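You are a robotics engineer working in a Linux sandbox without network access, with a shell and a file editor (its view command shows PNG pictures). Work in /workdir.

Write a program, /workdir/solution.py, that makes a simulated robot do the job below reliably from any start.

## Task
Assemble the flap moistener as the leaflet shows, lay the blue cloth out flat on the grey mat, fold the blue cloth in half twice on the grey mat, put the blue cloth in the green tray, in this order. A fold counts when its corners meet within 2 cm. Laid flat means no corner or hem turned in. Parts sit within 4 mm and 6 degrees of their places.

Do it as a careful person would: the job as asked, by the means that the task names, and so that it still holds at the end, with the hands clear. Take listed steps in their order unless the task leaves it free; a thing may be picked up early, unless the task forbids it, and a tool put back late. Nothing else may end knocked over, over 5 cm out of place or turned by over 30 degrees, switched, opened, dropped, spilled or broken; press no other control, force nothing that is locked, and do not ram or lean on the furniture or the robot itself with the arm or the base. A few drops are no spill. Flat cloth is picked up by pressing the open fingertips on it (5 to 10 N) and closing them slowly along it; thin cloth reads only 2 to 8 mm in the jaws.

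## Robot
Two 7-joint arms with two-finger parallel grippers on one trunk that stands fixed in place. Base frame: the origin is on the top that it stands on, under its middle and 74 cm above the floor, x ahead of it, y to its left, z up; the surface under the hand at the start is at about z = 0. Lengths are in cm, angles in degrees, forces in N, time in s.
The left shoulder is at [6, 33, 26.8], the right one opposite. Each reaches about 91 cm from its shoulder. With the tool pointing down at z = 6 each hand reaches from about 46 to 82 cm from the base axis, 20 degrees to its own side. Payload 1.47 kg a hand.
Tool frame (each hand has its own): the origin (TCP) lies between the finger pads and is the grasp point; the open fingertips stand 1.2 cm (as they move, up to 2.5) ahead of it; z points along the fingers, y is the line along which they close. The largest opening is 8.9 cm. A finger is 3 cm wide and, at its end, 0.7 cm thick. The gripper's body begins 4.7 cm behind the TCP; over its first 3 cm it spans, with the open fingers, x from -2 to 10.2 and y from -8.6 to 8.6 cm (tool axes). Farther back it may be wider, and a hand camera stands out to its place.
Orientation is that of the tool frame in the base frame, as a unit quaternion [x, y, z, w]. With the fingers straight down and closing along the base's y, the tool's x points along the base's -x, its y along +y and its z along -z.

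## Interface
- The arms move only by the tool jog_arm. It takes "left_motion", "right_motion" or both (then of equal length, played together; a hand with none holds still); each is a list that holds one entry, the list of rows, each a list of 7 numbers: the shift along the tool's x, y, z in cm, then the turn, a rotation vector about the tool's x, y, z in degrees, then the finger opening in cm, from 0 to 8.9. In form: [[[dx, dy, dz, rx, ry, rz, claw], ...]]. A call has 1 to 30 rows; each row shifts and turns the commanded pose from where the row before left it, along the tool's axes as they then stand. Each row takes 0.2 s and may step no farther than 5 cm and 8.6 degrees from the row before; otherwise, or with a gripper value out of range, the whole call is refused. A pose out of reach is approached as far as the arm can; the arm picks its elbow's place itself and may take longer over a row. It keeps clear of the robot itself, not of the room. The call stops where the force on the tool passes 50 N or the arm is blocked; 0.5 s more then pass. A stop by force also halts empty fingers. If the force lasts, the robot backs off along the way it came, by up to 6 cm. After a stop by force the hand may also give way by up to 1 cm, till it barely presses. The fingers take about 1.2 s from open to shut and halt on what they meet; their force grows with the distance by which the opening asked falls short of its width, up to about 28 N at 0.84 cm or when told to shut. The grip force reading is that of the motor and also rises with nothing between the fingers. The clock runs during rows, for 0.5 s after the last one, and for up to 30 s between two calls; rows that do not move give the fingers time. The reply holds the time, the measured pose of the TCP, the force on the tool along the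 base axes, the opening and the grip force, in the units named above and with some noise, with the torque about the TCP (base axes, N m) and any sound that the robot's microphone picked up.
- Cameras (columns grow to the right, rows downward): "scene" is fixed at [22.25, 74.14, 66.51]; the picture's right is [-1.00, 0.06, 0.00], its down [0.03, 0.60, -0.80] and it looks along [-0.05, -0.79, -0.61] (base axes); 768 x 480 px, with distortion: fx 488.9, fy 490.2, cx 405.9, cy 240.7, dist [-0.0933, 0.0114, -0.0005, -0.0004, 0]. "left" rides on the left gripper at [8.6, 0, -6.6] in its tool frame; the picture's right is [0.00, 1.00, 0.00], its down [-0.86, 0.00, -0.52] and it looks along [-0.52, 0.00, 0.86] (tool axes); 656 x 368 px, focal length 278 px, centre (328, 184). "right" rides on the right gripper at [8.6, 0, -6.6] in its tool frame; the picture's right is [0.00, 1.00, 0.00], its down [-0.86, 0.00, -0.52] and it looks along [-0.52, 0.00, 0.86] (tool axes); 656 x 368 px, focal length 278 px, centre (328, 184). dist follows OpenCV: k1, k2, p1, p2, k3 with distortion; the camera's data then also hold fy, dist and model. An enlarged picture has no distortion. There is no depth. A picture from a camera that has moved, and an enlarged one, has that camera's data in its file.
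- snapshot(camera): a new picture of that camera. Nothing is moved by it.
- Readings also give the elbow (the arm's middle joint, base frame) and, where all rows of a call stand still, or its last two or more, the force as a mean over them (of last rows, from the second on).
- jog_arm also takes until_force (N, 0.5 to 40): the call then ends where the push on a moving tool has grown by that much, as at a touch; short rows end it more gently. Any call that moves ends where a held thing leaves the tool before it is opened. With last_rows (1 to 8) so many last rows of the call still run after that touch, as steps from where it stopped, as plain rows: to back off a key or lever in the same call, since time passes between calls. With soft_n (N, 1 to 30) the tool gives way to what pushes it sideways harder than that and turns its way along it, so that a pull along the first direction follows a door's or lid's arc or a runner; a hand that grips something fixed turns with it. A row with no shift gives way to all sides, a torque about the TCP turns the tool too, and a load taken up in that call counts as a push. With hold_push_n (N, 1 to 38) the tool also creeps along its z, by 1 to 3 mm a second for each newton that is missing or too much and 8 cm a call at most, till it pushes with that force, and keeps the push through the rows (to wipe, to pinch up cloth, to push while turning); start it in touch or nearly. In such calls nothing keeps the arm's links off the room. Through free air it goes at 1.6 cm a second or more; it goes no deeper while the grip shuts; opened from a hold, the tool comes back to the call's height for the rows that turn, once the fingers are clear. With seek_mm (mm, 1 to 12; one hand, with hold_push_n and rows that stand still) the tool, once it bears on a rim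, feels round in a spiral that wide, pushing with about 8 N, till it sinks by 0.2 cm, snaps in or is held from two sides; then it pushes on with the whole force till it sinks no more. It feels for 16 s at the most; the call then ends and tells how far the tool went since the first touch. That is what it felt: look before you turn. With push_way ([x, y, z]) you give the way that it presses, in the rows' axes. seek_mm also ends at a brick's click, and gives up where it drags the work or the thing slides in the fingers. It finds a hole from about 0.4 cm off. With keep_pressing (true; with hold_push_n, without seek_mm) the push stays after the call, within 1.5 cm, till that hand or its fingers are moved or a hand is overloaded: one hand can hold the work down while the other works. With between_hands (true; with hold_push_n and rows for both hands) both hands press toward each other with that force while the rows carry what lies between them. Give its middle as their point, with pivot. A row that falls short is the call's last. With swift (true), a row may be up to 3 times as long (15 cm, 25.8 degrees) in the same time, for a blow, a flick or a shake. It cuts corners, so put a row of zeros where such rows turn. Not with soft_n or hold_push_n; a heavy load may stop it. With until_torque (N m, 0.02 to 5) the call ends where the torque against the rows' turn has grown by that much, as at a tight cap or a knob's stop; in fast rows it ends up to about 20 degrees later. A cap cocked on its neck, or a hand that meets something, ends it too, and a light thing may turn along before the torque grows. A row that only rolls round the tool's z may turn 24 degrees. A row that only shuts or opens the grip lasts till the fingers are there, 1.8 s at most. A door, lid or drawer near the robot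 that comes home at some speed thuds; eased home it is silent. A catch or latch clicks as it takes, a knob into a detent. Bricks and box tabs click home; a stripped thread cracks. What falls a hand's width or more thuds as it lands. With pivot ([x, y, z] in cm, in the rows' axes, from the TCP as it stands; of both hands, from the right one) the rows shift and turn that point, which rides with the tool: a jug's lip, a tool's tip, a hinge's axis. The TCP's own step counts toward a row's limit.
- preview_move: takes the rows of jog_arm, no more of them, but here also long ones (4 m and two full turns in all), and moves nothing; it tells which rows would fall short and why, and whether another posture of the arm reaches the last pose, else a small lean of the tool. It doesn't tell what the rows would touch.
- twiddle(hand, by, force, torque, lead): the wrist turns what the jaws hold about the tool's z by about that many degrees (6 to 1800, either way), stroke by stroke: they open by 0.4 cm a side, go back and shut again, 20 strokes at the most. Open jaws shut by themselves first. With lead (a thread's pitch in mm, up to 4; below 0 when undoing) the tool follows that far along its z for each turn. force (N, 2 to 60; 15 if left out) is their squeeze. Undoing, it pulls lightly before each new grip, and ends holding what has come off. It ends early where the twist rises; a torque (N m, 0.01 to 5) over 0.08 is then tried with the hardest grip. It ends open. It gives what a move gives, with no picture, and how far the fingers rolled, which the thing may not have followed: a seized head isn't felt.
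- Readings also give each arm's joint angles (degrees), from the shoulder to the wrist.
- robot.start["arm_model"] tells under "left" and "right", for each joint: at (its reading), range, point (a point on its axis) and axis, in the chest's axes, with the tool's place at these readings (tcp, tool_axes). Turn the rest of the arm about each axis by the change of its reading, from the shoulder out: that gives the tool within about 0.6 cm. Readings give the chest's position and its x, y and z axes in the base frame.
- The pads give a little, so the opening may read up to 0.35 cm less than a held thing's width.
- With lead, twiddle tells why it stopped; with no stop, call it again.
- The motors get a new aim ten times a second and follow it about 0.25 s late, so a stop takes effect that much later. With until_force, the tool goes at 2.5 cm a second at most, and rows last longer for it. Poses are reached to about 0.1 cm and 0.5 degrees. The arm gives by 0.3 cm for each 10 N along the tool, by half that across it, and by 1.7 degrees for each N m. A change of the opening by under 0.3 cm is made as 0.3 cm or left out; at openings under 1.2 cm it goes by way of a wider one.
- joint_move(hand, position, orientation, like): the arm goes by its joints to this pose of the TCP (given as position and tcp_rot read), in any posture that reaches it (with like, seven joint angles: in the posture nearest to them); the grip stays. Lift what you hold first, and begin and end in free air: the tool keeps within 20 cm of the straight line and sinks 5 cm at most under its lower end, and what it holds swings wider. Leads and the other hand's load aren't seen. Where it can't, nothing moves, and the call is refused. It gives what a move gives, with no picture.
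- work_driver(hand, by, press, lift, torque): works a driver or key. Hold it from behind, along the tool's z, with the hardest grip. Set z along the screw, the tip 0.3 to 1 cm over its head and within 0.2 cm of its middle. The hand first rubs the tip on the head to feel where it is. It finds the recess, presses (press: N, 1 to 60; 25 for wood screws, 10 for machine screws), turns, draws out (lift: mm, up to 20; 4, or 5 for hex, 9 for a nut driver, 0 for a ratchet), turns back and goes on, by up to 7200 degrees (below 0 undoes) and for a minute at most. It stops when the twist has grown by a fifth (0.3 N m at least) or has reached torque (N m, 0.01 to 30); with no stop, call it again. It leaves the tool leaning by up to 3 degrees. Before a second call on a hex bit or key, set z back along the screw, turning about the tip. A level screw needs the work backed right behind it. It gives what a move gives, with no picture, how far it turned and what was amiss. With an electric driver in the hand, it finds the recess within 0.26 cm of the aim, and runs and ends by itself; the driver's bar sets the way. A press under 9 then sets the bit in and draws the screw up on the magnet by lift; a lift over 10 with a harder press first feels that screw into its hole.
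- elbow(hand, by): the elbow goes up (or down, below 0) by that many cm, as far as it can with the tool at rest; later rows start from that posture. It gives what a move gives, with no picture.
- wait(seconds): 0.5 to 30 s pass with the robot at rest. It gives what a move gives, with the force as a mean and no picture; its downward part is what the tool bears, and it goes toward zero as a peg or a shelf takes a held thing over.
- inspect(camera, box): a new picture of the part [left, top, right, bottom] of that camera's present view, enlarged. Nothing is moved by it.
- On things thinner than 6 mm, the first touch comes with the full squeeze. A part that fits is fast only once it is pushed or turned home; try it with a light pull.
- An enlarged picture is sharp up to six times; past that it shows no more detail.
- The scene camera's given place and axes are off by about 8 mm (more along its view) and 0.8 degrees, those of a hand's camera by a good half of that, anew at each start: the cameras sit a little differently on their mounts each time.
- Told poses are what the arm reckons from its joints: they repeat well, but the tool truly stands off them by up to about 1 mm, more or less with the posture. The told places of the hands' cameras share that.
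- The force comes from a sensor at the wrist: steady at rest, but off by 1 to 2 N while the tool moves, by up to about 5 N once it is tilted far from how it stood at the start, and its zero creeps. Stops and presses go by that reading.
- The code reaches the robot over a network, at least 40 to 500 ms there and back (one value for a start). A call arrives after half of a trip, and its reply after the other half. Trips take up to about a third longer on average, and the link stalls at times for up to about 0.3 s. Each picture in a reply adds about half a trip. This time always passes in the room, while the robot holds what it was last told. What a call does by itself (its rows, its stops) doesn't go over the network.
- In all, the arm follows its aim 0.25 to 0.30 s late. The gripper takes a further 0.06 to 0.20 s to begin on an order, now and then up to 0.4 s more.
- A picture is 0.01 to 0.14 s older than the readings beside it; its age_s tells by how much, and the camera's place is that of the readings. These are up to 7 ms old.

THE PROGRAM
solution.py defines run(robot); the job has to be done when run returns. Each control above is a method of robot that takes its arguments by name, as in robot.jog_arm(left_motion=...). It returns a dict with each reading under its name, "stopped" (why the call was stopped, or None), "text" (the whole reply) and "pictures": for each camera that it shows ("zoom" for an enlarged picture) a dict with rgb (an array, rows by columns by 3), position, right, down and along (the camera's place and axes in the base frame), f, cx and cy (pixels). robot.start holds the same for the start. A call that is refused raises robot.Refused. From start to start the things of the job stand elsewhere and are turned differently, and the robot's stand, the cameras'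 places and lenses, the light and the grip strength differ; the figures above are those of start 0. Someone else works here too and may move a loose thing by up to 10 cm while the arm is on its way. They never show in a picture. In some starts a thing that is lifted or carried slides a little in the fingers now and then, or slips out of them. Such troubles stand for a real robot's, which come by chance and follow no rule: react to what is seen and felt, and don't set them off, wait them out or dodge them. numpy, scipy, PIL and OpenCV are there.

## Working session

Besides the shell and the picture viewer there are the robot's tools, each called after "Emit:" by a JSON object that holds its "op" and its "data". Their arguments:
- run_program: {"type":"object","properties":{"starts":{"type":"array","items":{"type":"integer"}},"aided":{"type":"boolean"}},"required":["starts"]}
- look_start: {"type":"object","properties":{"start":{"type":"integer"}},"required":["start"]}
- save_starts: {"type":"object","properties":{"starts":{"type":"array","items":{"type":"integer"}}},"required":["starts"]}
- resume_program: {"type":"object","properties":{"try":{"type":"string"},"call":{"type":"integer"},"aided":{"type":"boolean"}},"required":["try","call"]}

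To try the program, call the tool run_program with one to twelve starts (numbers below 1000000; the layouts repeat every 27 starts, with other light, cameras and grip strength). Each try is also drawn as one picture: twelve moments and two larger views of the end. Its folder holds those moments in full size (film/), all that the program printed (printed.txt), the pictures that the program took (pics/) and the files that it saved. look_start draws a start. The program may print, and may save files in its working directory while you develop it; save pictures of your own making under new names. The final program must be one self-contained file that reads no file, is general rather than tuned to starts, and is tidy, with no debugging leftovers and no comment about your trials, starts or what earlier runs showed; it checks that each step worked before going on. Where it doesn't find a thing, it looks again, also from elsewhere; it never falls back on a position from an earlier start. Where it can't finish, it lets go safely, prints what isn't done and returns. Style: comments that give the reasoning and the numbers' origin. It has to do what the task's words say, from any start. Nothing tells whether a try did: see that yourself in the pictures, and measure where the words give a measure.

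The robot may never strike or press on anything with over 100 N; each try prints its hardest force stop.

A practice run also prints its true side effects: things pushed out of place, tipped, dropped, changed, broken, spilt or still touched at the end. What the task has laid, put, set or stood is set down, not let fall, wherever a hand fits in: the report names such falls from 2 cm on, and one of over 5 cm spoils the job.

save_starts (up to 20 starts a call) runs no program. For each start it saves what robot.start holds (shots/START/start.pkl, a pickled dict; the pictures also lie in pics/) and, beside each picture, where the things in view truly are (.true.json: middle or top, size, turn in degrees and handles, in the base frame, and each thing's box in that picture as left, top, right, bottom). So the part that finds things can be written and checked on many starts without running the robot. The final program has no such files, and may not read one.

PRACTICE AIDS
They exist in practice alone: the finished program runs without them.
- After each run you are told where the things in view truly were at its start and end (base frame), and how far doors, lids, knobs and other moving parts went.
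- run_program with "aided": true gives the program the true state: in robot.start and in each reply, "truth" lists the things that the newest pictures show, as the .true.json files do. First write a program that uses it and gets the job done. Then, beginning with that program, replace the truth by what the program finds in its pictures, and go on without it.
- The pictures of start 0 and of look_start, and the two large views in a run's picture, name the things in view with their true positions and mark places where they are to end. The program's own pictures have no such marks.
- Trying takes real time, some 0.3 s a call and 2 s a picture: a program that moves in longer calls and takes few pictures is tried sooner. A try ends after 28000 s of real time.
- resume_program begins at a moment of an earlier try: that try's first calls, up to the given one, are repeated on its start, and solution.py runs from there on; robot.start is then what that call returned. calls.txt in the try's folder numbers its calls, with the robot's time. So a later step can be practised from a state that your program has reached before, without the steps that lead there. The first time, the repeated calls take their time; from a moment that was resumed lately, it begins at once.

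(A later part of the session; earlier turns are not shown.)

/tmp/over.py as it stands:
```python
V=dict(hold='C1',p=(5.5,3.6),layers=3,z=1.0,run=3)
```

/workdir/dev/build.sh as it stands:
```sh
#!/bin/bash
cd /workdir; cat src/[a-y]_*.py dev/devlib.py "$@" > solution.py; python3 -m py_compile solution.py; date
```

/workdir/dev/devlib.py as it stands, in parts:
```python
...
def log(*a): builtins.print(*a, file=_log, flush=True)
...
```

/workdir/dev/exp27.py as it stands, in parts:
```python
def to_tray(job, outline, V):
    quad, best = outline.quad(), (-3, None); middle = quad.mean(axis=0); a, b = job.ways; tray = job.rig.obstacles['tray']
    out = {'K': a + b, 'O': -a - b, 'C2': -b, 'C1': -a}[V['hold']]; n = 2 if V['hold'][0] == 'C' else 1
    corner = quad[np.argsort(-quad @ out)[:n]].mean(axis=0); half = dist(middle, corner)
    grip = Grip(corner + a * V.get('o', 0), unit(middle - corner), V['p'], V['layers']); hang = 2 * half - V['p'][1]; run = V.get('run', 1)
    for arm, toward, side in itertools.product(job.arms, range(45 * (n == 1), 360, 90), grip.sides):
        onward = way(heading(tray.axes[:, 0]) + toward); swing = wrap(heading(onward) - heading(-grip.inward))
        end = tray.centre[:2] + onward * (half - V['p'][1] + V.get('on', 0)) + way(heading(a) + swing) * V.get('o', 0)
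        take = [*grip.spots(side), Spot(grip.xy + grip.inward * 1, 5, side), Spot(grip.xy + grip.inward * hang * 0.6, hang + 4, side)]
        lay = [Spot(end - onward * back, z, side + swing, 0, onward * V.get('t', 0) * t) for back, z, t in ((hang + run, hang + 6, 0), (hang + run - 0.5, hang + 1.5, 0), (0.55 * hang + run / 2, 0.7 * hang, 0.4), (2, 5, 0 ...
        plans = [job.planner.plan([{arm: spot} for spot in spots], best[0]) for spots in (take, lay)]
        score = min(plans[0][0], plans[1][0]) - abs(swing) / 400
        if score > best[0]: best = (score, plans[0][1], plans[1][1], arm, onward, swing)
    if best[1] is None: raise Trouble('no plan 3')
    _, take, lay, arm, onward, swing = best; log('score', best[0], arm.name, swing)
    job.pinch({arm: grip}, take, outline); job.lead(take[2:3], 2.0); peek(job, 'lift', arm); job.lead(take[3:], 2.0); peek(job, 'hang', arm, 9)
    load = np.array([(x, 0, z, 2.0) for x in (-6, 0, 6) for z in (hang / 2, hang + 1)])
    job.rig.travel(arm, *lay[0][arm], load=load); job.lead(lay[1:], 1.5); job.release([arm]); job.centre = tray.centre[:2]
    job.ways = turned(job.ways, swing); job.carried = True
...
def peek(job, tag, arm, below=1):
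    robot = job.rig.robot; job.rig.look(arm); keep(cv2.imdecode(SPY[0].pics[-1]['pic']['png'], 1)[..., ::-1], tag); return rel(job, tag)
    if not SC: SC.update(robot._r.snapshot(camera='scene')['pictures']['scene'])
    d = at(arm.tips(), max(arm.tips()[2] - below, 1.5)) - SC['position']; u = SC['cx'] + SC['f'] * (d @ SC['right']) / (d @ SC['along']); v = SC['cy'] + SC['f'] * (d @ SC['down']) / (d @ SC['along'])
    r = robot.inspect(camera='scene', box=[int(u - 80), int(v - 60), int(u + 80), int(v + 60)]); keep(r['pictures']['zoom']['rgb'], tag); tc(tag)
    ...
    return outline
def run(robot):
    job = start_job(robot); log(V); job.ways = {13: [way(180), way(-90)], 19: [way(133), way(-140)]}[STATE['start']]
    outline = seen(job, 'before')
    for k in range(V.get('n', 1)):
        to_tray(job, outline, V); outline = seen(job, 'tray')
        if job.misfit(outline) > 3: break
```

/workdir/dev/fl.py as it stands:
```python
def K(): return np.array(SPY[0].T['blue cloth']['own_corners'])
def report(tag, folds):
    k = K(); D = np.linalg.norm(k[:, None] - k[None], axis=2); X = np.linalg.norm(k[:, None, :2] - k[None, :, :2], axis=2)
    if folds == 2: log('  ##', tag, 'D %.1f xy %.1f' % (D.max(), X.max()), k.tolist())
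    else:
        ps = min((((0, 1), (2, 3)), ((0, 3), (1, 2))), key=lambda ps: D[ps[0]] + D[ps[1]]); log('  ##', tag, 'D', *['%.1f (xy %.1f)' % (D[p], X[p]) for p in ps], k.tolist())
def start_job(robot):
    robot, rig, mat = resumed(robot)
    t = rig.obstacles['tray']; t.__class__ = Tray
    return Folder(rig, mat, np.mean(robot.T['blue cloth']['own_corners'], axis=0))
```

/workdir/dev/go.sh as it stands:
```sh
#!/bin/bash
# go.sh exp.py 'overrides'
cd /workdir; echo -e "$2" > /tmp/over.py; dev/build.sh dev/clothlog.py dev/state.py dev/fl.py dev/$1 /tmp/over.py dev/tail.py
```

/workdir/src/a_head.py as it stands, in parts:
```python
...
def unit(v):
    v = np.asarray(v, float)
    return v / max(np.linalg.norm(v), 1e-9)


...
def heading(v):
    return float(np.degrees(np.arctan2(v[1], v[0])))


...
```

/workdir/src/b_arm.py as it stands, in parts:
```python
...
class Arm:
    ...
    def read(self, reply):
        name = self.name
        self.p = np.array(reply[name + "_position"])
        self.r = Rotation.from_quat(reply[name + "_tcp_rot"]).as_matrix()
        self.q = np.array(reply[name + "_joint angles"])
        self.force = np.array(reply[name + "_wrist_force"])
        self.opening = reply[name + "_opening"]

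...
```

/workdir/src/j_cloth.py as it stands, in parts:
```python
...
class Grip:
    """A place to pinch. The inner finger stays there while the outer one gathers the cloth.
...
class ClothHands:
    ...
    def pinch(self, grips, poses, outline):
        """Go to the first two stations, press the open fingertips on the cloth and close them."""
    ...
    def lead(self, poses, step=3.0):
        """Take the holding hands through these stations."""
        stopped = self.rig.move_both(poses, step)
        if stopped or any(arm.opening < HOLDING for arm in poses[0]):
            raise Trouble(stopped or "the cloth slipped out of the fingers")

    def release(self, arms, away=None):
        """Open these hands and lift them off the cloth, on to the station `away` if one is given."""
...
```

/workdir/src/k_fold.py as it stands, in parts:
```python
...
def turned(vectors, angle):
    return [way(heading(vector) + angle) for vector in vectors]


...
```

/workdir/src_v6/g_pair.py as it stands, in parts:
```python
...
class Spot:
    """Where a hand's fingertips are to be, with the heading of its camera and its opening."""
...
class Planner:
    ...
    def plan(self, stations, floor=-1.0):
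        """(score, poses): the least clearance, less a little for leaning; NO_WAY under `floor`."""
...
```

Emit:
{"op": "resume_program", "data": {"try": "058_start19", "call": 288, "aided": true}}

```text
start 19: the program ran to its end; ended at 663 s after 21 calls; force stops 0; side effects: none; picture: runs/061_start19/film.png
truly, at the start (base frame, cm): moistener foot middle [26.6, -10.8, 0.8], turned -168.0 degrees; blue well middle [15.2, -22.6, 2.6], turned -116.0 degrees; felt wick middle [35.9, -24.7, 0.9], turned 96.0 degrees; white roller middle [28.5, -26.7, 2.2], turned 17.0 degrees; steel collar middle [41.6, -7.7, 0.6], turned -32.0 degrees; green tray top [26.9, -45.1, 0.4], turned -90.0 degrees; moistener leaflet middle [65.4, -18.2, 13.3], turned -86.0 degrees; roller chock middle [28.6, -26.6, 0.6], turned -73.0 degrees; green tray middle [26.9, -45.1, 1.1], turned -90.0 degrees
truly, at the end (base frame, cm): moistener foot middle [26.6, -10.8, 0.8], turned -168.0 degrees; blue well middle [26.6, -10.9, 3.6], turned -168.0 degrees; white roller middle [26.6, -10.9, 5.2], turned 102.0 degrees; steel collar middle [26.6, -10.9, 6.0], turned 12.0 degrees; blue cloth middle [26.0, -45.6, 0.8], its own corners [[19.5, -38.8, 0.7], [19.4, -39.3, 1.7], [20.0, -38.5, 1.2], [20.2, -38.8, 0.5]], 25% lying open; grey mat top [28.3, 19.0, 0.0], turned -90.0 degrees; green tray top [26.9, -45.1, 0.4], turned -90.0 degrees; green tray middle [26.9, -45.1, 1.1], turned -90.0 degrees; roller chock middle [28.6, -26.6, 0.6], turned -73.0 degrees; yellow t-shirt middle [28.8, 54.4, 5.2], its own corners (two of the hem, then the upper outer ends) [[38.5, 57.5, 4.9], [38.2, 51.0, 5.5], [31.6, 48.8, 5.0], [31.0, 60.0, 5.0]], the middle of its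 top edge [38.7, 54.5, 4.7], 28% lying open; folded yellow t-shirt middle [30.6, 53.8, 3.0], turned -89.0 degrees; folded yellow t-shirt middle [30.1, 54.2, 1.0], turned -91.0 degrees
```

```bash
cd /workdir/dev; ./go.sh exp27.py "V=dict(hold='C1',p=(5.5,3.6),layers=3,z=1.0,run=3)"
```

```text
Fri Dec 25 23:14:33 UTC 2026
```

Emit:
{"op": "resume_program", "data": {"try": "058_start19", "call": 288, "aided": true}}

```text
start 19: the program ran to its end; ended at 664 s after 22 calls; force stops 0; side effects: none; picture: runs/062_start19/film.png
truly, at the start (base frame, cm): moistener foot middle [26.6, -10.8, 0.8], turned -168.0 degrees; blue well middle [15.2, -22.6, 2.6], turned -116.0 degrees; felt wick middle [35.9, -24.7, 0.9], turned 96.0 degrees; white roller middle [28.5, -26.7, 2.2], turned 17.0 degrees; steel collar middle [41.6, -7.7, 0.6], turned -32.0 degrees; green tray top [26.9, -45.1, 0.4], turned -90.0 degrees; moistener leaflet middle [65.4, -18.2, 13.3], turned -86.0 degrees; roller chock middle [28.6, -26.6, 0.6], turned -73.0 degrees; green tray middle [26.9, -45.1, 1.1], turned -90.0 degrees
truly, at the end (base frame, cm): moistener foot middle [26.6, -10.8, 0.8], turned -168.0 degrees; blue well middle [26.6, -10.9, 3.6], turned -168.0 degrees; white roller middle [26.6, -10.9, 5.2], turned 102.0 degrees; steel collar middle [26.6, -10.9, 6.0], turned 12.0 degrees; blue cloth middle [29.9, -40.8, 1.8], its own corners [[36.2, -29.5, 0.8], [22.7, -36.2, 1.0], [21.7, -36.7, 0.7], [37.9, -33.4, 0.4]], 31% lying open; grey mat top [28.3, 19.0, 0.0], turned -90.0 degrees; green tray top [26.9, -45.1, 0.4], turned -90.0 degrees; green tray middle [26.9, -45.1, 1.1], turned -90.0 degrees; roller chock middle [28.6, -26.6, 0.6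], turned -73.0 degrees; yellow t-shirt middle [28.8, 54.4, 5.2], its own corners (two of the hem, then the upper outer ends) [[38.5, 57.5, 4.9], [38.2, 51.0, 5.5], [31.6, 48.8, 5.0], [31.0, 60.0, 5.0]], the middle of its top edge [38.7, 54.5, 4.7], 28% lying open; folded yellow t-shirt middle [30.6, 53.8, 3.0], turned -89.0 degrees; folded yellow t-shirt middle [30.1, 54.2, 1.0], turned -91.0 degrees
```

```bash
cd /workdir; for r in 060 061 062; do grep -h "^{\|##\|pinched\|Trouble" runs/${r}_start19/log.txt | cut -c1-200; done; python3 -c "
import cv2,numpy as np,glob
cv2.imwrite('view/a.png',np.vstack([cv2.imread(f) for r in (60,61,62) for f in glob.glob('runs/0%d_*/peek.png'%r)]))"
```

```text
{'hold': 'O', 'p': (4.5, 3.4), 'layers': 2, 'z': 1.2, 'run': 3}
  ## before xy 1.5 a [ 0.5 -0.5 -0.1  0.1] b [-0.8 -0.2  0.3  0.7] z [0.1 0.3 0.7 1.1]
11 pinched right +0.0 [31.63 12.94  0.29] o 0.61 f [3.1 0.  6.7] 
  ## lift xy 1.6 a [ 0.4 -0.6  0.   0.2] b [-0.8 -0.2  0.2  0.8] z [0.1 0.2 0.6 0.9]
  ## hang xy 1.4 a [ 0.4 -0.6  0.3 -0.1] b [-0.7 -0.2  0.3  0.6] z [4.6 3.8 4.3 3.7]
  ## tray xy 1.9 a [ 0.1 -0.5  0.4 -0. ] b [-1.3  0.4  0.2  0.7] z [0.5 0.5 1.1 1.1]
{'hold': 'C2', 'p': (3.5, 2.6), 'layers': 1, 'z': 1.0, 'run': 3}
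  ## before xy 1.5 a [ 0.5 -0.5 -0.1  0.1] b [-0.8 -0.2  0.3  0.7] z [0.1 0.3 0.7 1.1]
11 pinched right +0.0 [28.3  16.6   0.27] o 0.61 f [2.3 1.6 7.2] 
  ## lift xy 1.3 a [ 0.4 -0.6  0.2 -0. ] b [-0.5  0.1 -0.2  0.6] z [0.1 0.3 0.7 1.2]
  ## hang xy 3.0 a [ 0.6  0.4 -0.3 -0.7] b [-1.2 -1.   1.6  0.7] z [3.  2.8 3.7 2.5]
  ## tray xy 1.0 a [ 0.1  0.   0.4 -0.5] b [-0.4  0.3 -0.2  0.4] z [0.5 0.7 1.2 1.7]
{'hold': 'C1', 'p': (5.5, 3.6), 'layers': 3, 'z': 1.0, 'run': 3}
  ## before xy 1.5 a [ 0.5 -0.5 -0.1  0.1] b [-0.8 -0.2  0.3  0.7] z [0.1 0.3 0.7 1.1]
11 pinched right +0.0 [27.04 10.88  0.24] o 1.12 f [ 2.1 -3.1  8.2] 
  ## lift xy 1.7 a [ 0.6 -0.3 -0.2 -0.1] b [-0.7 -0.2  0.2  0.7] z [0.1 0.2 0.8 1. ]
  ## hang xy 5.3 a [ 2.7  1.9 -2.4 -2.2] b [-0.8 -0.3  0.3  0.9] z [0.6 1.  2.2 2.1]
  ## tray xy 16.5 a [ 2.3  5.7 -4.4 -3.7] b [-7.4 -7.9  8.2  7.1] z [0.4 0.8 0.7 1. ]
```

View /workdir/view/a.png

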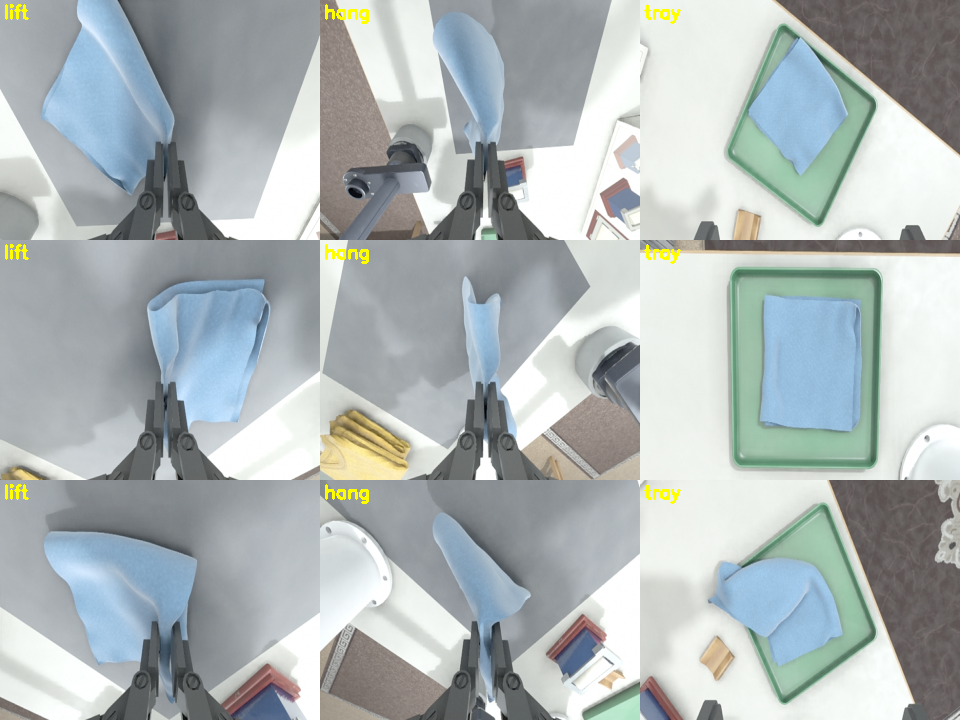

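```bash
cd /workdir/dev; ./go.sh exp27.py "V=dict(hold='C2',p=(3.5,2.4),layers=1,z=1.0,run=3,n=3)"
```

```text
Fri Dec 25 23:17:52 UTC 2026
```

Emit:
{"op": "resume_program", "data": {"try": "058_start19", "call": 288, "aided": true}}

```text
start 19: the program ran to its end; ended at 709 s after 51 calls; force stops 0; side effects: none; picture: runs/063_start19/film.png
truly, at the start (base frame, cm): moistener foot middle [26.6, -10.8, 0.8], turned -168.0 degrees; blue well middle [15.2, -22.6, 2.6], turned -116.0 degrees; felt wick middle [35.9, -24.7, 0.9], turned 96.0 degrees; white roller middle [28.5, -26.7, 2.2], turned 17.0 degrees; steel collar middle [41.6, -7.7, 0.6], turned -32.0 degrees; green tray top [26.9, -45.1, 0.4], turned -90.0 degrees; moistener leaflet middle [65.4, -18.2, 13.3], turned -86.0 degrees; roller chock middle [28.6, -26.6, 0.6], turned -73.0 degrees; green tray middle [26.9, -45.1, 1.1], turned -90.0 degrees
truly, at the end (base frame, cm): moistener foot middle [26.6, -10.8, 0.8], turned -168.0 degrees; blue well middle [26.6, -10.9, 3.6], turned -168.0 degrees; white roller middle [26.6, -10.9, 5.2], turned 102.0 degrees; steel collar middle [26.6, -10.9, 6.0], turned 12.0 degrees; blue cloth middle [23.7, -46.0, 2.0], its own corners [[21.8, -43.2, 0.5], [20.9, -44.6, 0.8], [21.2, -36.9, 0.5], [19.9, -42.4, 1.5]], 23% lying open; grey mat top [28.3, 19.0, 0.0], turned -90.0 degrees; green tray top [26.9, -45.1, 0.4], turned -90.0 degrees; green tray middle [26.9, -45.1, 1.1], turned -90.0 degrees; roller chock middle [28.6, -26.6, 0.6], turned -73.0 degrees; yellow t-shirt middle [28.8, 54.4, 5.2], its own corners (two of the hem, then the upper outer ends) [[38.5, 57.5, 4.9], [38.2, 51.0, 5.5], [31.6, 48.8, 5.0],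 [31.0, 60.0, 5.0]], the middle of its top edge [38.7, 54.5, 4.7], 28% lying open; folded yellow t-shirt middle [30.6, 53.8, 3.0], turned -89.0 degrees; folded yellow t-shirt middle [30.1, 54.2, 1.0], turned -91.0 degrees
```

```bash
cd /workdir/dev; ./go.sh exp27.py "V=dict(hold='C2',p=(3.8,2.8),layers=1,z=1.0,run=3,o=1.5,n=2)"
```

```text
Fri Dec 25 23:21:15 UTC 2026
```

Emit:
{"op": "resume_program", "data": {"try": "058_start19", "call": 288, "aided": true}}

```text
start 19: the program ran to its end; ended at 688 s after 36 calls; force stops 0; side effects: none; picture: runs/064_start19/film.png
truly, at the start (base frame, cm): moistener foot middle [26.6, -10.8, 0.8], turned -168.0 degrees; blue well middle [15.2, -22.6, 2.6], turned -116.0 degrees; felt wick middle [35.9, -24.7, 0.9], turned 96.0 degrees; white roller middle [28.5, -26.7, 2.2], turned 17.0 degrees; steel collar middle [41.6, -7.7, 0.6], turned -32.0 degrees; green tray top [26.9, -45.1, 0.4], turned -90.0 degrees; moistener leaflet middle [65.4, -18.2, 13.3], turned -86.0 degrees; roller chock middle [28.6, -26.6, 0.6], turned -73.0 degrees; green tray middle [26.9, -45.1, 1.1], turned -90.0 degrees
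truly, at the end (base frame, cm): moistener foot middle [26.6, -10.8, 0.8], turned -168.0 degrees; blue well middle [26.6, -10.9, 3.6], turned -168.0 degrees; white roller middle [26.6, -10.9, 5.2], turned 102.0 degrees; steel collar middle [26.6, -10.9, 6.0], turned 12.0 degrees; blue cloth middle [25.4, -45.0, 1.6], its own corners [[18.5, -39.3, 0.5], [20.6, -41.4, 1.0], [21.3, -36.8, 0.5], [19.2, -40.9, 0.5]], 23% lying open; grey mat top [28.3, 19.0, 0.0], turned -90.0 degrees; green tray top [26.9, -45.1, 0.4], turned -90.0 degrees; green tray middle [26.9, -45.1, 1.1], turned -90.0 degrees; roller chock middle [28.6, -26.6, 0.6], turned -73.0 degrees; yellow t-shirt middle [28.8, 54.4, 5.2], its own corners (two of the hem, then the upper outer ends) [[38.5, 57.5, 4.9], [38.2, 51.0, 5.5], [31.6, 48.8, 5.0], [31.0, 60.0, 5.0]], the middle of its top edge [38.7, 54.5, 4.7], 28% lying open; folded yellow t-shirt middle [30.6, 53.8, 3.0], turned -89.0 degrees; folded yellow t-shirt middle [30.1, 54.2, 1.0], turned -91.0 degrees
```

```bash
cd /workdir; for r in 063 064; do grep -h "^{\|##\|pinched\|Trouble" runs/${r}_start19/log.txt | grep -v lift | cut -c1-200; done; cd dev; python3 cl.py 058_start1 058_start15 058_start17 | cut -c1-170
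```

```text
{'hold': 'C2', 'p': (3.5, 2.4), 'layers': 1, 'z': 1.0, 'run': 3, 'n': 3}
  ## before xy 1.5 a [ 0.5 -0.5 -0.1  0.1] b [-0.8 -0.2  0.3  0.7] z [0.1 0.3 0.7 1.1]
11 pinched right +0.0 [28.42 16.76  0.54] o 0.72 f [1.8 2.4 8. ] 
  ## hang xy 2.7 a [ 0.4 -0.   0.1 -0.6] b [-1.2 -1.1  1.1  1.2] z [2.8 2.3 2.6 2. ]
  ## tray xy 1.0 a [-0.2 -0.3  0.5  0.1] b [ 0.   0.1 -0.5  0.3] z [0.5 0.7 1.  1.3]
26 pinched right +0.0 [ 31.45 -46.25   0.64] o 1.01 f [ 4.3 -0.1  7.2] 
  ## hang xy 6.1 a [ 0.3 -0.  -0.5  0.3] b [-3.7  0.3  2.4  0.9] z [2.6 0.5 4.4 1.4]
  ## tray xy 8.0 a [-1.3 -1.1  4.7 -2.3] b [-2.  -0.5  2.1  0.4] z [0.6 0.5 0.5 0.9]
41 pinched right +0.0 [ 29.09 -44.39   0.57] o 0.47 f [6.  0.  6.2] 
  ## hang xy 8.0 a [ 0.1 -1.8  4.7 -3. ] b [-2.  -0.2  1.4  0.8] z [1.1 0.5 5.3 0.8]
  ## tray xy 7.7 a [-1.  -1.   4.6 -2.7] b [ 1.  -1.   0.3 -0.3] z [1.5 0.5 0.5 0.8]
{'hold': 'C2', 'p': (3.8, 2.8), 'layers': 1, 'z': 1.0, 'run': 3, 'o': 1.5, 'n': 2}
  ## before xy 1.5 a [ 0.5 -0.5 -0.1  0.1] b [-0.8 -0.2  0.3  0.7] z [0.1 0.3 0.7 1.1]
11 pinched right +0.0 [27.18 17.57  0.28] o 0.58 f [2.  0.8 7.3] 
  ## hang xy 2.5 a [-0.1 -0.3  0.9 -0.5] b [-1.  -0.8  0.3  1.5] z [2.5 2.4 4.6 2.5]
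  ## tray xy 3.8 a [-1.9  0.1  1.6  0.2] b [ 0.2  0.5 -0.9  0.3] z [0.5 0.5 0.5 1.5]
26 pinched right +0.0 [ 29.61 -43.85   0.69] o 0.61 f [ 3.5 -0.7  4.8] 
  ## hang xy 3.3 a [-1.3 -0.3  2.  -0.4] b [-0.3 -0.4  0.2  0.6] z [2.5 2.5 6.  2.8]
  ## tray xy 4.7 a [-1.4  0.1  3.  -1.7] b [ 0.4  1.4 -0.8 -1.1] z [0.5 0.5 0.5 1. ]

== 058_start1
 | CLOTH BEGINS 220.5
149 A0.21 long 20 | trail
161 A0.56 long 37 | stretch 32.3 | spread34FT
177 A0.39 long 35 | p l 0.0 0.00 | p l 0.6 0.00 | p l 1.2 0.09 | !the cloth does not come taut
215 A0.21 long 21 | trail
228 A0.64 long 37 | stretch 33.3 | spread34FT
245 A0.49 long 35 sides [29.6 29.2 19.2 18.9] cut [2.2 1.0 3.5 -0.0] over 1.0 T0.48 | p l 0.0 0.12 | p l 0.6 0.21 | p r 0.0 0.00 | p r 0.6 0.24 | !the cloth does not come
276 A0.44 long 38 | p r 0.0 0.00 | p r 0.6 0.00 | p r 1.2 0.27 | stretch 36.9 | spread34FT
300 A0.41 long 39 | trail
313 A0.38 long 38 | stretch 34.3 | spread34FT
329 A0.47 long 39 sides [23.2 40.9 18.8 10.4] cut [-0.7 0.9 1.3 0.3] over 19.8 T0.49 | p l 0.0 0.00 | p l 0.6 0.39 | stretch 21.3 | spread24FT
351 A0.79 long 38 | stretch 23.7 | spread24FT
371 A0.82 long 38 | stretch 24.4 | spread24FT
389 A0.94 long 40 sides [27.6 27.6 27.3 28.2] cut [0.7 1.3 0.7 2.1] over 9.8 T0.93 | sT | sT | sT | sT
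417 A0.97 long 41 sides [28.2 28.0 27.4 28.5] cut [0.6 0.8 0.6 1.1] over 14.2 T0.96 | sT
427 A0.97 long 41 sides [28.1 28.0 27.5 28.6] cut [0.6 0.9 0.6 0.7] over 14.2 T0.97 | sF | plan_next -1.5 | bring [44.7 18.3] -> [30.2 15.0]
437 A0.99 long 42 sides [28.7 28.2 27.9 28.2] cut [0.6 1.0 0.7 0.4] over 0.3 T0.97 | sT | sT
453 A0.99 long 42 sides [28.6 28.7 27.8 28.2] cut [0.4 1.6 0.7 0.4] over 0.4 T0.98 | sT
463 A0.99 long 42 sides [28.7 28.7 27.7 28.3] cut [0.5 1.5 0.6 0.5] over 0.3 T0.98 | sT
471 A0.99 long 42 sides [28.7 28.5 27.8 28.3] cut [0.5 1.6 0.6 0.5] over 0.3 T0.98 | !the right arm cannot reach its aim
486 A1.00 long 41 sides [28.8 28.6 27.9 28.3] cut [0.5 1.6 0.6 0.5] over 0.4 T0.97 | sT
495 A0.99 long 41 sides [28.7 28.5 27.9 28.3] cut [0.5 1.5 0.6 0.5] over 0.4 T0.97 | sT
504 A1.00 long 41 sides [28.8 28.5 27.8 28.3] cut [0.5 1.5 0.5 0.5] over 0.4 T0.97 | sT
513 A0.99 long 42 sides [28.8 28.5 27.9 28.3] cut [0.5 1.5 0.6 0.4] over 0.4 T0.98 | !the cloth does not come taut
538 A0.46 long 38 sides [17.8 21.0 43.4 14.6] cut [2.0 0.6 3.3 2.7] over 0.9 T0.46 | stretch 37.4 | spread34FT
554 A0.43 long 39 | stretch 23.1 | spread24FT
570 A0.84 long 39 | stretch 26.7 | spread24FT
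587 A0.96 long 40 sides [27.3 27.8 28.0 28.7] cut [1.8 1.1 0.5 0.4] over 8.1 T0.94 | sT | sF
597 A0.98 long 40 sides [27.7 28.5 28.4 28.0] cut [0.3 1.1 0.7 0.5] over 4.7 T0.96 | sF | plan_next -0.8 | bring [34.9 17.8] -> [30.2 15.0]
607 A1.00 long 40 sides [28.3 28.1 28.3 28.7] cut [0.2 0.3 1.1 0.5] over -0.3 T0.97 | sT
615 A1.00 long 41 sides [28.3 28.2 28.5 28.7] cut [0.4 0.3 0.6 0.5] over -0.1 T0.98 | plan_next -0.2 | p r 0.0 0.03 | p r 0.6 0.24 | fold toward 180 lean [([-19., -19.]),
== 058_start15
 | CLOTH BEGINS 216.7
138 A0.25 long 24 sides [16.4 22.2 10.3 14.1] cut [-0.0 3.7 1.1 0.5] over -7.2 T0.24 | trail
151 A0.40 long 35 | stretch 32.6 | spread34FT
167 A0.48 long 35 sides [24.3 36.8 21.2 6.9] cut [-1.5 0.3 2.1 0.2] over 13.5 T0.48 | stretch 20.5 | spread24FT
185 A0.70 long 34 | stretch 24.6 | spread24FT
202 A0.96 long 40 sides [28.8 26.6 28.3 28.9] cut [2.3 0.2 2.1 0.8] over 3.9 T0.94 | stretch 23.6 | spread24TT
219 A0.97 long 40 sides [28.2 28.4 28.6 28.6] cut [1.5 0.3 3.2 0.4] over 6.3 T0.95 | sT | sT
235 A0.99 long 40 sides [28.4 28.3 28.6 28.7] cut [0.6 0.3 2.1 0.5] over 6.7 T0.98 | sT
248 A0.96 long 40 sides [28.3 26.9 28. 29.0] cut [0.7 0.3 1.4 0.7] over 9.6 T0.96 | sT
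257 A0.99 long 40 sides [28.3 27.5 28.6 28.9] cut [0.8 0.1 1.7 0.6] over 10.0 T0.97 | p l 0.0 0.00 | p l 0.6 0.28 | stretch 24.1 | spread24TT
280 A0.99 long 40 sides [28.9 28.6 28.3 28.3] cut [1.0 0.5 2.1 0.7] over 6.2 T0.97 | sF | sT | sT
296 A1.01 long 40 sides [28.7 28.6 28.6 28.7] cut [1.0 0.5 2.0 0.6] over 6.5 T0.99 | sT | sT
317 A1.00 long 40 sides [28.7 28.6 28.6 28.6] cut [0.5 0.4 2.1 0.6] over 6.3 T0.99 | sT
325 A1.00 long 40 sides [28.6 28.7 28.5 28.5] cut [0.5 0.5 2.0 0.6] over 6.4 T0.99 | spread24TF | spread24TF | stretch 22.8 | spread24TT
343 A0.91 long 39 sides [25.8 28.9 25.5 28.4] cut [1.3 0.4 1.2 0.4] over 2.8 T0.91 | stretch 22.9 | !stopped in row 19 (right hand): the held thing left the tool; the com
366 A0.50 long 34 sides [18.5 30.2 19.7 27.0] cut [2.2 2.8 0.1 6.4] over 5.4 T0.49 | stretch 31.8 | spread34FT
382 A0.45 long 33 | stretch 25.3 | spread24FT
400 A0.62 long 34 | trail
413 A0.44 long 34 | stretch 34.4 | spread34FT
429 A0.45 long 37 | stretch 23.1 | spread24FT
446 A0.82 long 38 | stretch 25.7 | spread24FT
463 A0.97 long 40 sides [28.2 27.2 28.1 28.3] cut [0.3 0.8 0.9 0.9] over 2.9 T0.95 | sT | sT | sT
485 A0.98 long 39 sides [28.5 26.9 28.2 28.9] cut [0.5 0.5 0.1 0.9] over 5.9 T0.96 | sT
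495 A0.98 long 40 sides [28.5 26.9 28.3 29.0] cut [0.5 0.6 0.0 0.8] over 6.0 T0.96 | plan_next -1.5 | bring [37.0 23.1] -> [30.1 15.1]
514 A0.99 long 41 sides [28.4 27.4 28.3 29.1] cut [0.3 0.9 0.3 0.8] over -0.5 T0.97 | plan_next -1.5 | bring [30.1 15.5] -> [32.1 15.1]
523 A0.99 long 40 sides [27.0 28.1 29.1 28.7] cut [0.6 0.1 0.8 0.5] over 4.4 T0.97 | plan_next 0.4 | fold toward 171 lean [([-3., -34.]), ([18., -1.])]
548 A0.52 long 34 sides [14.4 28.9 14.4 29.4] cut [1.0 0.8 -0.3 1.9] over -1.9 T0.52 | ## folds 1 carried 0 ways [171] misfit 1.0 D 2.2 (xy 1.7) 3.2 (xy 3.2) | sT | sT
570 A0.51 long 34 sides [14.1 28.6 14.9 28.9] cut [0.2 0.9 0.0 2.3] over -1.3 T0.52 | ## folds 1 carried 0 ways [160] misfit 0.8 D 2.0 (xy 1.6) 3.4 (xy 3.4) | plan_next -
578 A0.51 long 33 sides [29.1 14.0 28.7 14.7] cut [2.1 0.5 0.8 -0.1] over -0.7 T0.52 | ## folds 1 carried 0 ways [180] misfit 0.8 D 1.8 (xy 1.3) 3.3 (xy 3.3) | plan_next 
610 A0.26 long 21 sides [14.4 15.6 14.5 13.8] cut [0.8 0.3 1.4 0.2] over -0.5 T0.26 | ## folds 2 carried 0 ways [-179, -83] misfit 1.4 D 19.4 xy 19.3 | sT
629 A0.27 long 21 sides [13.6 15.3 14.5 16.0] cut [0.3 0.2 1.1 1.1] over 3.2 T0.27 | ## folds 2 carried 0 ways [179, -96] misfit 1.8 D 20.1 xy 20.1 | plan_next -1.5 | bri
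== 058_start17
 | CLOTH BEGINS 189.4
128 A0.20 long 21 | trail
139 A0.44 long 34 | stretch 31.9 | spread34FT
155 A0.59 long 34 | p r 0.0 0.00 | p r 0.6 0.20 | !the left arm cannot reach its aim
190 A0.20 long 20 | p l 0.0 0.04 | p l 0.6 0.29 | trail
207 A0.34 long 28 | trail
218 A0.35 long 28 | trail
229 A0.40 long 27 | trail
240 A0.31 long 30 | trail
251 A0.36 long 31 | stretch 29.3 | spread34FT
267 A0.29 long 34 | p l 0.0 0.00 | p l 0.6 0.33 | trail
283 A0.33 long 31 | trail
296 A0.43 long 28 | p l 0.0 0.00 | p l 0.6 0.33 | trail
311 A0.37 long 31 | p r 0.0 0.00 | p r 0.6 0.40 | stretch 31.0 | spread34FT
331 A0.54 long 31 | stretch 27.8 | spread24FT
347 A0.54 long 34 | stretch 20.6 | spread24FT
365 A0.92 long 38 sides [28.7 26.9 26.4 27.8] cut [0.7 1.4 1.6 1.1] over 3.3 T0.9 | stretch 25.3 | spread24TT
383 A0.94 long 39 sides [27.4 27.6 28.1 27.7] cut [0.9 1.0 1.0 1.9] over 4.4 T0.92 | sT | sT | sT | sT
411 A0.96 long 41 sides [27.3 27.4 28.3 28.2] cut [0.1 0.4 0.7 0.4] over 4.7 T0.94 | stretch 24.9 | spread24TT
427 A0.96 long 40 sides [27.4 27.8 28.4 28.4] cut [0.8 1.6 0.8 0.5] over 4.1 T0.95 | sF | sT | sT
442 A0.97 long 40 sides [27.8 27.1 28.6 28.6] cut [1.0 0.8 0.6 0.8] over 8.5 T0.95 | sT
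452 A0.97 long 40 sides [27.7 27.1 28.4 28.6] cut [0.7 0.8 0.6 0.7] over 8.5 T0.95 | stretch 24.7 | spread24TT
469 A0.95 long 40 sides [27.2 27.3 28.3 28.3] cut [0.5 1.4 1.0 0.9] over 3.2 T0.93 | sT | sT | sT
494 A0.97 long 41 sides [27.5 27.6 28.2 28.3] cut [0.5 0.1 0.8 0.8] over 3.3 T0.95 | stretch 24.4 | spread24TT
511 A0.92 long 40 sides [27.1 28.9 25.9 27.4] cut [0.7 0.3 0.9 0.2] over 4.1 T0.89 | p r 0.0 0.09 | p r 0.6 0.24 | stretch 23.0 | spread24TT
531 A0.90 long 38 sides [28.0 27.3 27.5 25.3] cut [0.1 1.7 0.4 1.1] over 3.2 T0.88 | stretch 24.4 | spread24FT
548 A0.91 long 40 sides [28.1 28.1 25.4 27.4] cut [1.5 0.9 1.4 0.0] over 4.2 T0.9 | stretch 22.7 | spread24TT
564 A0.97 long 41 sides [28.4 28.5 28.5 27.8] cut [2.7 1.2 1.8 0.7] over 2.3 T0.95 | sT | sF | sT | sT
584 A0.99 long 41 sides [28.4 28.4 28.5 28.] cut [1.2 1.1 1.2 0.7] over 2.3 T0.96 | sT | sF | sT
601 A0.99 long 41 sides [28.4 28.4 28.6 28.1] cut [1.2 1.1 1.2 0.7] over 2.3 T0.97 | sT | sF | sT
619 A0.99 long 41 sides [28.4 28.5 28.6 28.0] cut [1.1 1.1 1.2 0.7] over 2.4 T0.97 | plan_next 0.4 | bring [33.1 6.0] -> [30.1 7.9] | PRINT Giving up: the cloth is not fo
```

```bash
cd /workdir/dev; python3 - <<'EOF'
s=open('exp27.py').read()
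s=s.replace("        plans = [","""        if V.get('brush'):
            rim = 10.7 + (end - tray.centre[:2]) @ onward
            lay = [Spot(end - onward * back, z, side + swing) for back, z in ((rim + 5, hang + 7), (rim + 4, hang + V['brush']), (rim - 3, hang + V['brush'] - 1), (0.5 * hang, 0.6 * hang), (2, 4), (0, V['z']))]
        plans = [""")
s=s.replace("def run(robot):","""def drag(job, outline, V):
    quad = outline.quad(); middle = quad.mean(axis=0); a, b = job.ways; tray = job.rig.obstacles['tray']; arm = job.arms[1]
    edge = quad[np.argsort(quad @ b)[:2]].mean(axis=0); grip = Grip(edge, unit(middle - edge), V['p'], 1); h0 = heading(-grip.inward)
    marks = np.array([grip.xy, grip.xy - grip.inward * 8, (44, 12), (44, -10), (45, -30), (47, -44), (38, -45.1), tray.centre[:2] + (-4.6, 0)])
    from scipy.interpolate import BSpline
    sp = BSpline(np.r_[0, 0, 0, np.linspace(0, 1, len(marks) - 2), 1, 1, 1], marks, 3); ts = np.linspace(0, 1, 30); pts = sp(ts); hs = np.degrees(np.unwrap([np.arctan2(*d[::-1]) for d in sp(ts, 1)]))
    best = (-9, None)
    for side in grip.sides:
        spots = [*grip.spots(side)] + [Spot(p, 3.2 if k < 29 else 1.0, side + h - hs[0]) for k, (p, h) in enumerate(zip(pts, hs))]
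        job.rig.obstacles.pop('tray', None); best = max(best, job.planner.plan([{arm: s} for s in spots], -3), key=lambda b: b[0])
    poses = best[1]; log(best[0]); job.pinch({arm: grip}, poses, outline); job.lead(poses[2:18], 2.0); peek(job, 'mid', arm); job.lead(poses[18:], 2.0); job.release([arm]); job.centre = tray.centre[:2]
    job.ways = turned(job.ways, hs[-1] - hs[0]); job.carried = True
def run(robot):""").replace("to_tray(job, outline, V); outline","(drag if V.get('drag') else to_tray)(job, outline, V); outline")
open('exp27.py','w').write(s)
EOF
./go.sh exp27.py "V=dict(drag=1,p=(3.5,2.5))"
```

```text
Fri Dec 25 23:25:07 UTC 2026
```

Emit:
{"op": "resume_program", "data": {"try": "058_start19", "call": 288, "aided": true}}

```text
start 19: the program ran to its end; ended at 667 s after 20 calls; force stops 0; side effects: none; picture: runs/065_start19/film.png
truly, at the start (base frame, cm): moistener foot middle [26.6, -10.8, 0.8], turned -168.0 degrees; blue well middle [15.2, -22.6, 2.6], turned -116.0 degrees; felt wick middle [35.9, -24.7, 0.9], turned 96.0 degrees; white roller middle [28.5, -26.7, 2.2], turned 17.0 degrees; steel collar middle [41.6, -7.7, 0.6], turned -32.0 degrees; green tray top [26.9, -45.1, 0.4], turned -90.0 degrees; moistener leaflet middle [65.4, -18.2, 13.3], turned -86.0 degrees; roller chock middle [28.6, -26.6, 0.6], turned -73.0 degrees; green tray middle [26.9, -45.1, 1.1], turned -90.0 degrees
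truly, at the end (base frame, cm): moistener foot middle [26.6, -10.8, 0.8], turned -168.0 degrees; blue well middle [26.6, -10.9, 3.6], turned -168.0 degrees; white roller middle [26.6, -10.9, 5.2], turned 102.0 degrees; steel collar middle [26.6, -10.9, 6.0], turned 12.0 degrees; blue cloth middle [27.9, -47.1, 0.9], its own corners [[34.3, -53.4, 0.7], [34.3, -54.2, 1.4], [34.3, -54.2, 1.6], [34.3, -53.8, 0.5]], 25% lying open; grey mat top [28.3, 19.0, 0.0], turned -90.0 degrees; green tray top [26.5, -45.2, 0.4], turned -90.0 degrees; green tray middle [26.5, -45.2, 1.1], turned -90.0 degrees; yellow t-shirt middle [28.8, 54.4, 5.2], its own corners (two of the hem, then the upper outer ends) [[38.5, 57.5, 4.9], [38.2, 51.0, 5.5], [31.6, 48.8, 5.0], [31.0, 60.0, 5.0]], the middle of its top edge [38.7, 54.5, 4.7], 28% lying open; folded yellow t-shirt middle [30.6, 53.8, 3.0], turned -89.0 degrees; roller chock middle [28.6, -26.6, 0.6], turned -73.0 degrees; folded yellow t-shirt middle [30.1, 54.2, 1.0], turned -91.0 degrees
```

```bash
cd /workdir/dev; ./go.sh exp27.py "V=dict(hold='C2',p=(3.8,2.8),layers=1,z=1.0,o=1.5,brush=1.5)"
```

```text
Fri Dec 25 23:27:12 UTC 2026
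```

Emit:
{"op": "resume_program", "data": {"try": "058_start19", "call": 288, "aided": true}}

```text
start 19: the program ran to its end; ended at 663 s after 21 calls; force stops 0; side effects: none; picture: runs/066_start19/film.png
truly, at the start (base frame, cm): moistener foot middle [26.6, -10.8, 0.8], turned -168.0 degrees; blue well middle [15.2, -22.6, 2.6], turned -116.0 degrees; felt wick middle [35.9, -24.7, 0.9], turned 96.0 degrees; white roller middle [28.5, -26.7, 2.2], turned 17.0 degrees; steel collar middle [41.6, -7.7, 0.6], turned -32.0 degrees; green tray top [26.9, -45.1, 0.4], turned -90.0 degrees; moistener leaflet middle [65.4, -18.2, 13.3], turned -86.0 degrees; roller chock middle [28.6, -26.6, 0.6], turned -73.0 degrees; green tray middle [26.9, -45.1, 1.1], turned -90.0 degrees
truly, at the end (base frame, cm): moistener foot middle [26.6, -10.8, 0.8], turned -168.0 degrees; blue well middle [26.6, -10.9, 3.6], turned -168.0 degrees; white roller middle [26.6, -10.9, 5.2], turned 102.0 degrees; steel collar middle [26.6, -10.9, 6.0], turned 12.0 degrees; blue cloth middle [27.3, -44.5, 0.9], its own corners [[33.6, -37.9, 0.9], [32.9, -37.7, 1.9], [35.0, -39.3, 0.9], [33.9, -37.9, 0.5]], 26% lying open; grey mat top [28.3, 19.0, 0.0], turned -90.0 degrees; green tray top [26.9, -45.1, 0.4], turned -90.0 degrees; green tray middle [26.9, -45.1, 1.1], turned -90.0 degrees; roller chock middle [28.6, -26.6, 0.6], turned -73.0 degrees; yellow t-shirt middle [28.8, 54.4, 5.2], its own corners (two of the hem, then the upper outer ends) [[38.5, 57.5, 4.9], [38.2, 51.0, 5.5], [31.6, 48.8, 5.0], [31.0, 60.0, 5.0]], the middle of its top edge [38.7, 54.5, 4.7], 28% lying open; folded yellow t-shirt middle [30.6, 53.8, 3.0], turned -89.0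 degrees; folded yellow t-shirt middle [30.1, 54.2, 1.0], turned -91.0 degrees
```

```bash
cd /workdir/dev; ./go.sh exp27.py "V=dict(hold='C2',p=(3.5,2.5),layers=1,z=1.0,o=-1,brush=1.5)"
```

```text
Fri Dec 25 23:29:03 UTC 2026
```

Emit:
{"op": "resume_program", "data": {"try": "058_start19", "call": 288, "aided": true}}

```text
start 19: the program ran to its end; ended at 666 s after 21 calls; force stops 0; side effects: none; picture: runs/067_start19/film.png
truly, at the start (base frame, cm): moistener foot middle [26.6, -10.8, 0.8], turned -168.0 degrees; blue well middle [15.2, -22.6, 2.6], turned -116.0 degrees; felt wick middle [35.9, -24.7, 0.9], turned 96.0 degrees; white roller middle [28.5, -26.7, 2.2], turned 17.0 degrees; steel collar middle [41.6, -7.7, 0.6], turned -32.0 degrees; green tray top [26.9, -45.1, 0.4], turned -90.0 degrees; moistener leaflet middle [65.4, -18.2, 13.3], turned -86.0 degrees; roller chock middle [28.6, -26.6, 0.6], turned -73.0 degrees; green tray middle [26.9, -45.1, 1.1], turned -90.0 degrees
truly, at the end (base frame, cm): moistener foot middle [26.6, -10.8, 0.8], turned -168.0 degrees; blue well middle [26.6, -10.9, 3.6], turned -168.0 degrees; white roller middle [26.6, -10.9, 5.2], turned 102.0 degrees; steel collar middle [26.6, -10.9, 6.0], turned 12.0 degrees; blue cloth middle [26.6, -47.2, 0.8], its own corners [[20.5, -54.1, 0.9], [20.5, -54.0, 1.8], [19.5, -53.0, 1.0], [20.1, -54.0, 0.5]], 27% lying open; grey mat top [28.3, 19.0, 0.0], turned -90.0 degrees; green tray top [26.9, -45.1, 0.4], turned -90.0 degrees; green tray middle [26.9, -45.1, 1.1], turned -90.0 degrees; roller chock middle [28.6, -26.6, 0.6], turned -73.0 degrees; yellow t-shirt middle [28.8, 54.4, 5.2], its own corners (two of the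 hem, then the upper outer ends) [[38.5, 57.5, 4.9], [38.2, 51.0, 5.5], [31.6, 48.8, 5.0], [31.0, 60.0, 5.0]], the middle of its top edge [38.7, 54.5, 4.7], 28% lying open; folded yellow t-shirt middle [30.6, 53.8, 3.0], turned -89.0 degrees; folded yellow t-shirt middle [30.1, 54.2, 1.0], turned -91.0 degrees
```

```bash
cd /workdir; for r in 065 066 067; do grep -h "^{\|##\|pinched\|Trouble\|Error" runs/${r}_start19/log.txt | grep -v "lift\|before" | cut -c1-200; done; python3 -c "
import cv2,numpy as np,glob
cv2.imwrite('view/a.png',np.vstack([cv2.imread(f)[:240] for r in (64,65,66,67) for f in glob.glob('runs/0%d_*/peek.png'%r)]))"
```

```text
{'drag': 1, 'p': (3.5, 2.5)}
11 pinched right +0.0 [28.44 16.73  0.54] o 0.76 f [2.3 2.1 8.7] 
  ## mid xy 1.1 a [-0.7  0.3  0.   0.3] b [-0.   0.4 -0.1 -0.3] z [0.1 0.3 1.  1. ]
  ## tray xy 0.8 a [-0.1 -0.5  0.3  0.3] b [-0. -0.  0.  0.] z [0.5 0.7 1.6 1.4]
{'hold': 'C2', 'p': (3.8, 2.8), 'layers': 1, 'z': 1.0, 'o': 1.5, 'brush': 1.5}
11 pinched right +0.0 [27.18 17.59  0.29] o 0.36 f [2.8 1.4 6.6] 
  ## hang xy 2.2 a [-0.2 -0.3  0.9 -0.4] b [-1.  -0.8  0.9  1. ] z [2.3 2.5 4.4 2.2]
  ## tray xy 2.6 a [ 0.1 -0.2  1.1 -0.9] b [ 0.3  0.3 -1.1  0.5] z [0.5 0.9 0.9 1.9]
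{'hold': 'C2', 'p': (3.5, 2.5), 'layers': 1, 'z': 1.0, 'o': -1, 'brush': 1.5}
11 pinched right +0.0 [29.02 15.94  0.37] o 0.79 f [2.3 1.6 7.3] 
  ## hang xy 1.2 a [ 0.3  0.1 -0.  -0.4] b [-0.5 -0.4  0.6  0.3] z [2.5 2.2 3.4 1.9]
  ## tray xy 1.5 a [ 0.1 -0.3  0.6 -0.3] b [ 0.2  0.3 -0.8  0.2] z [0.5 0.9 1.  1.8]
```

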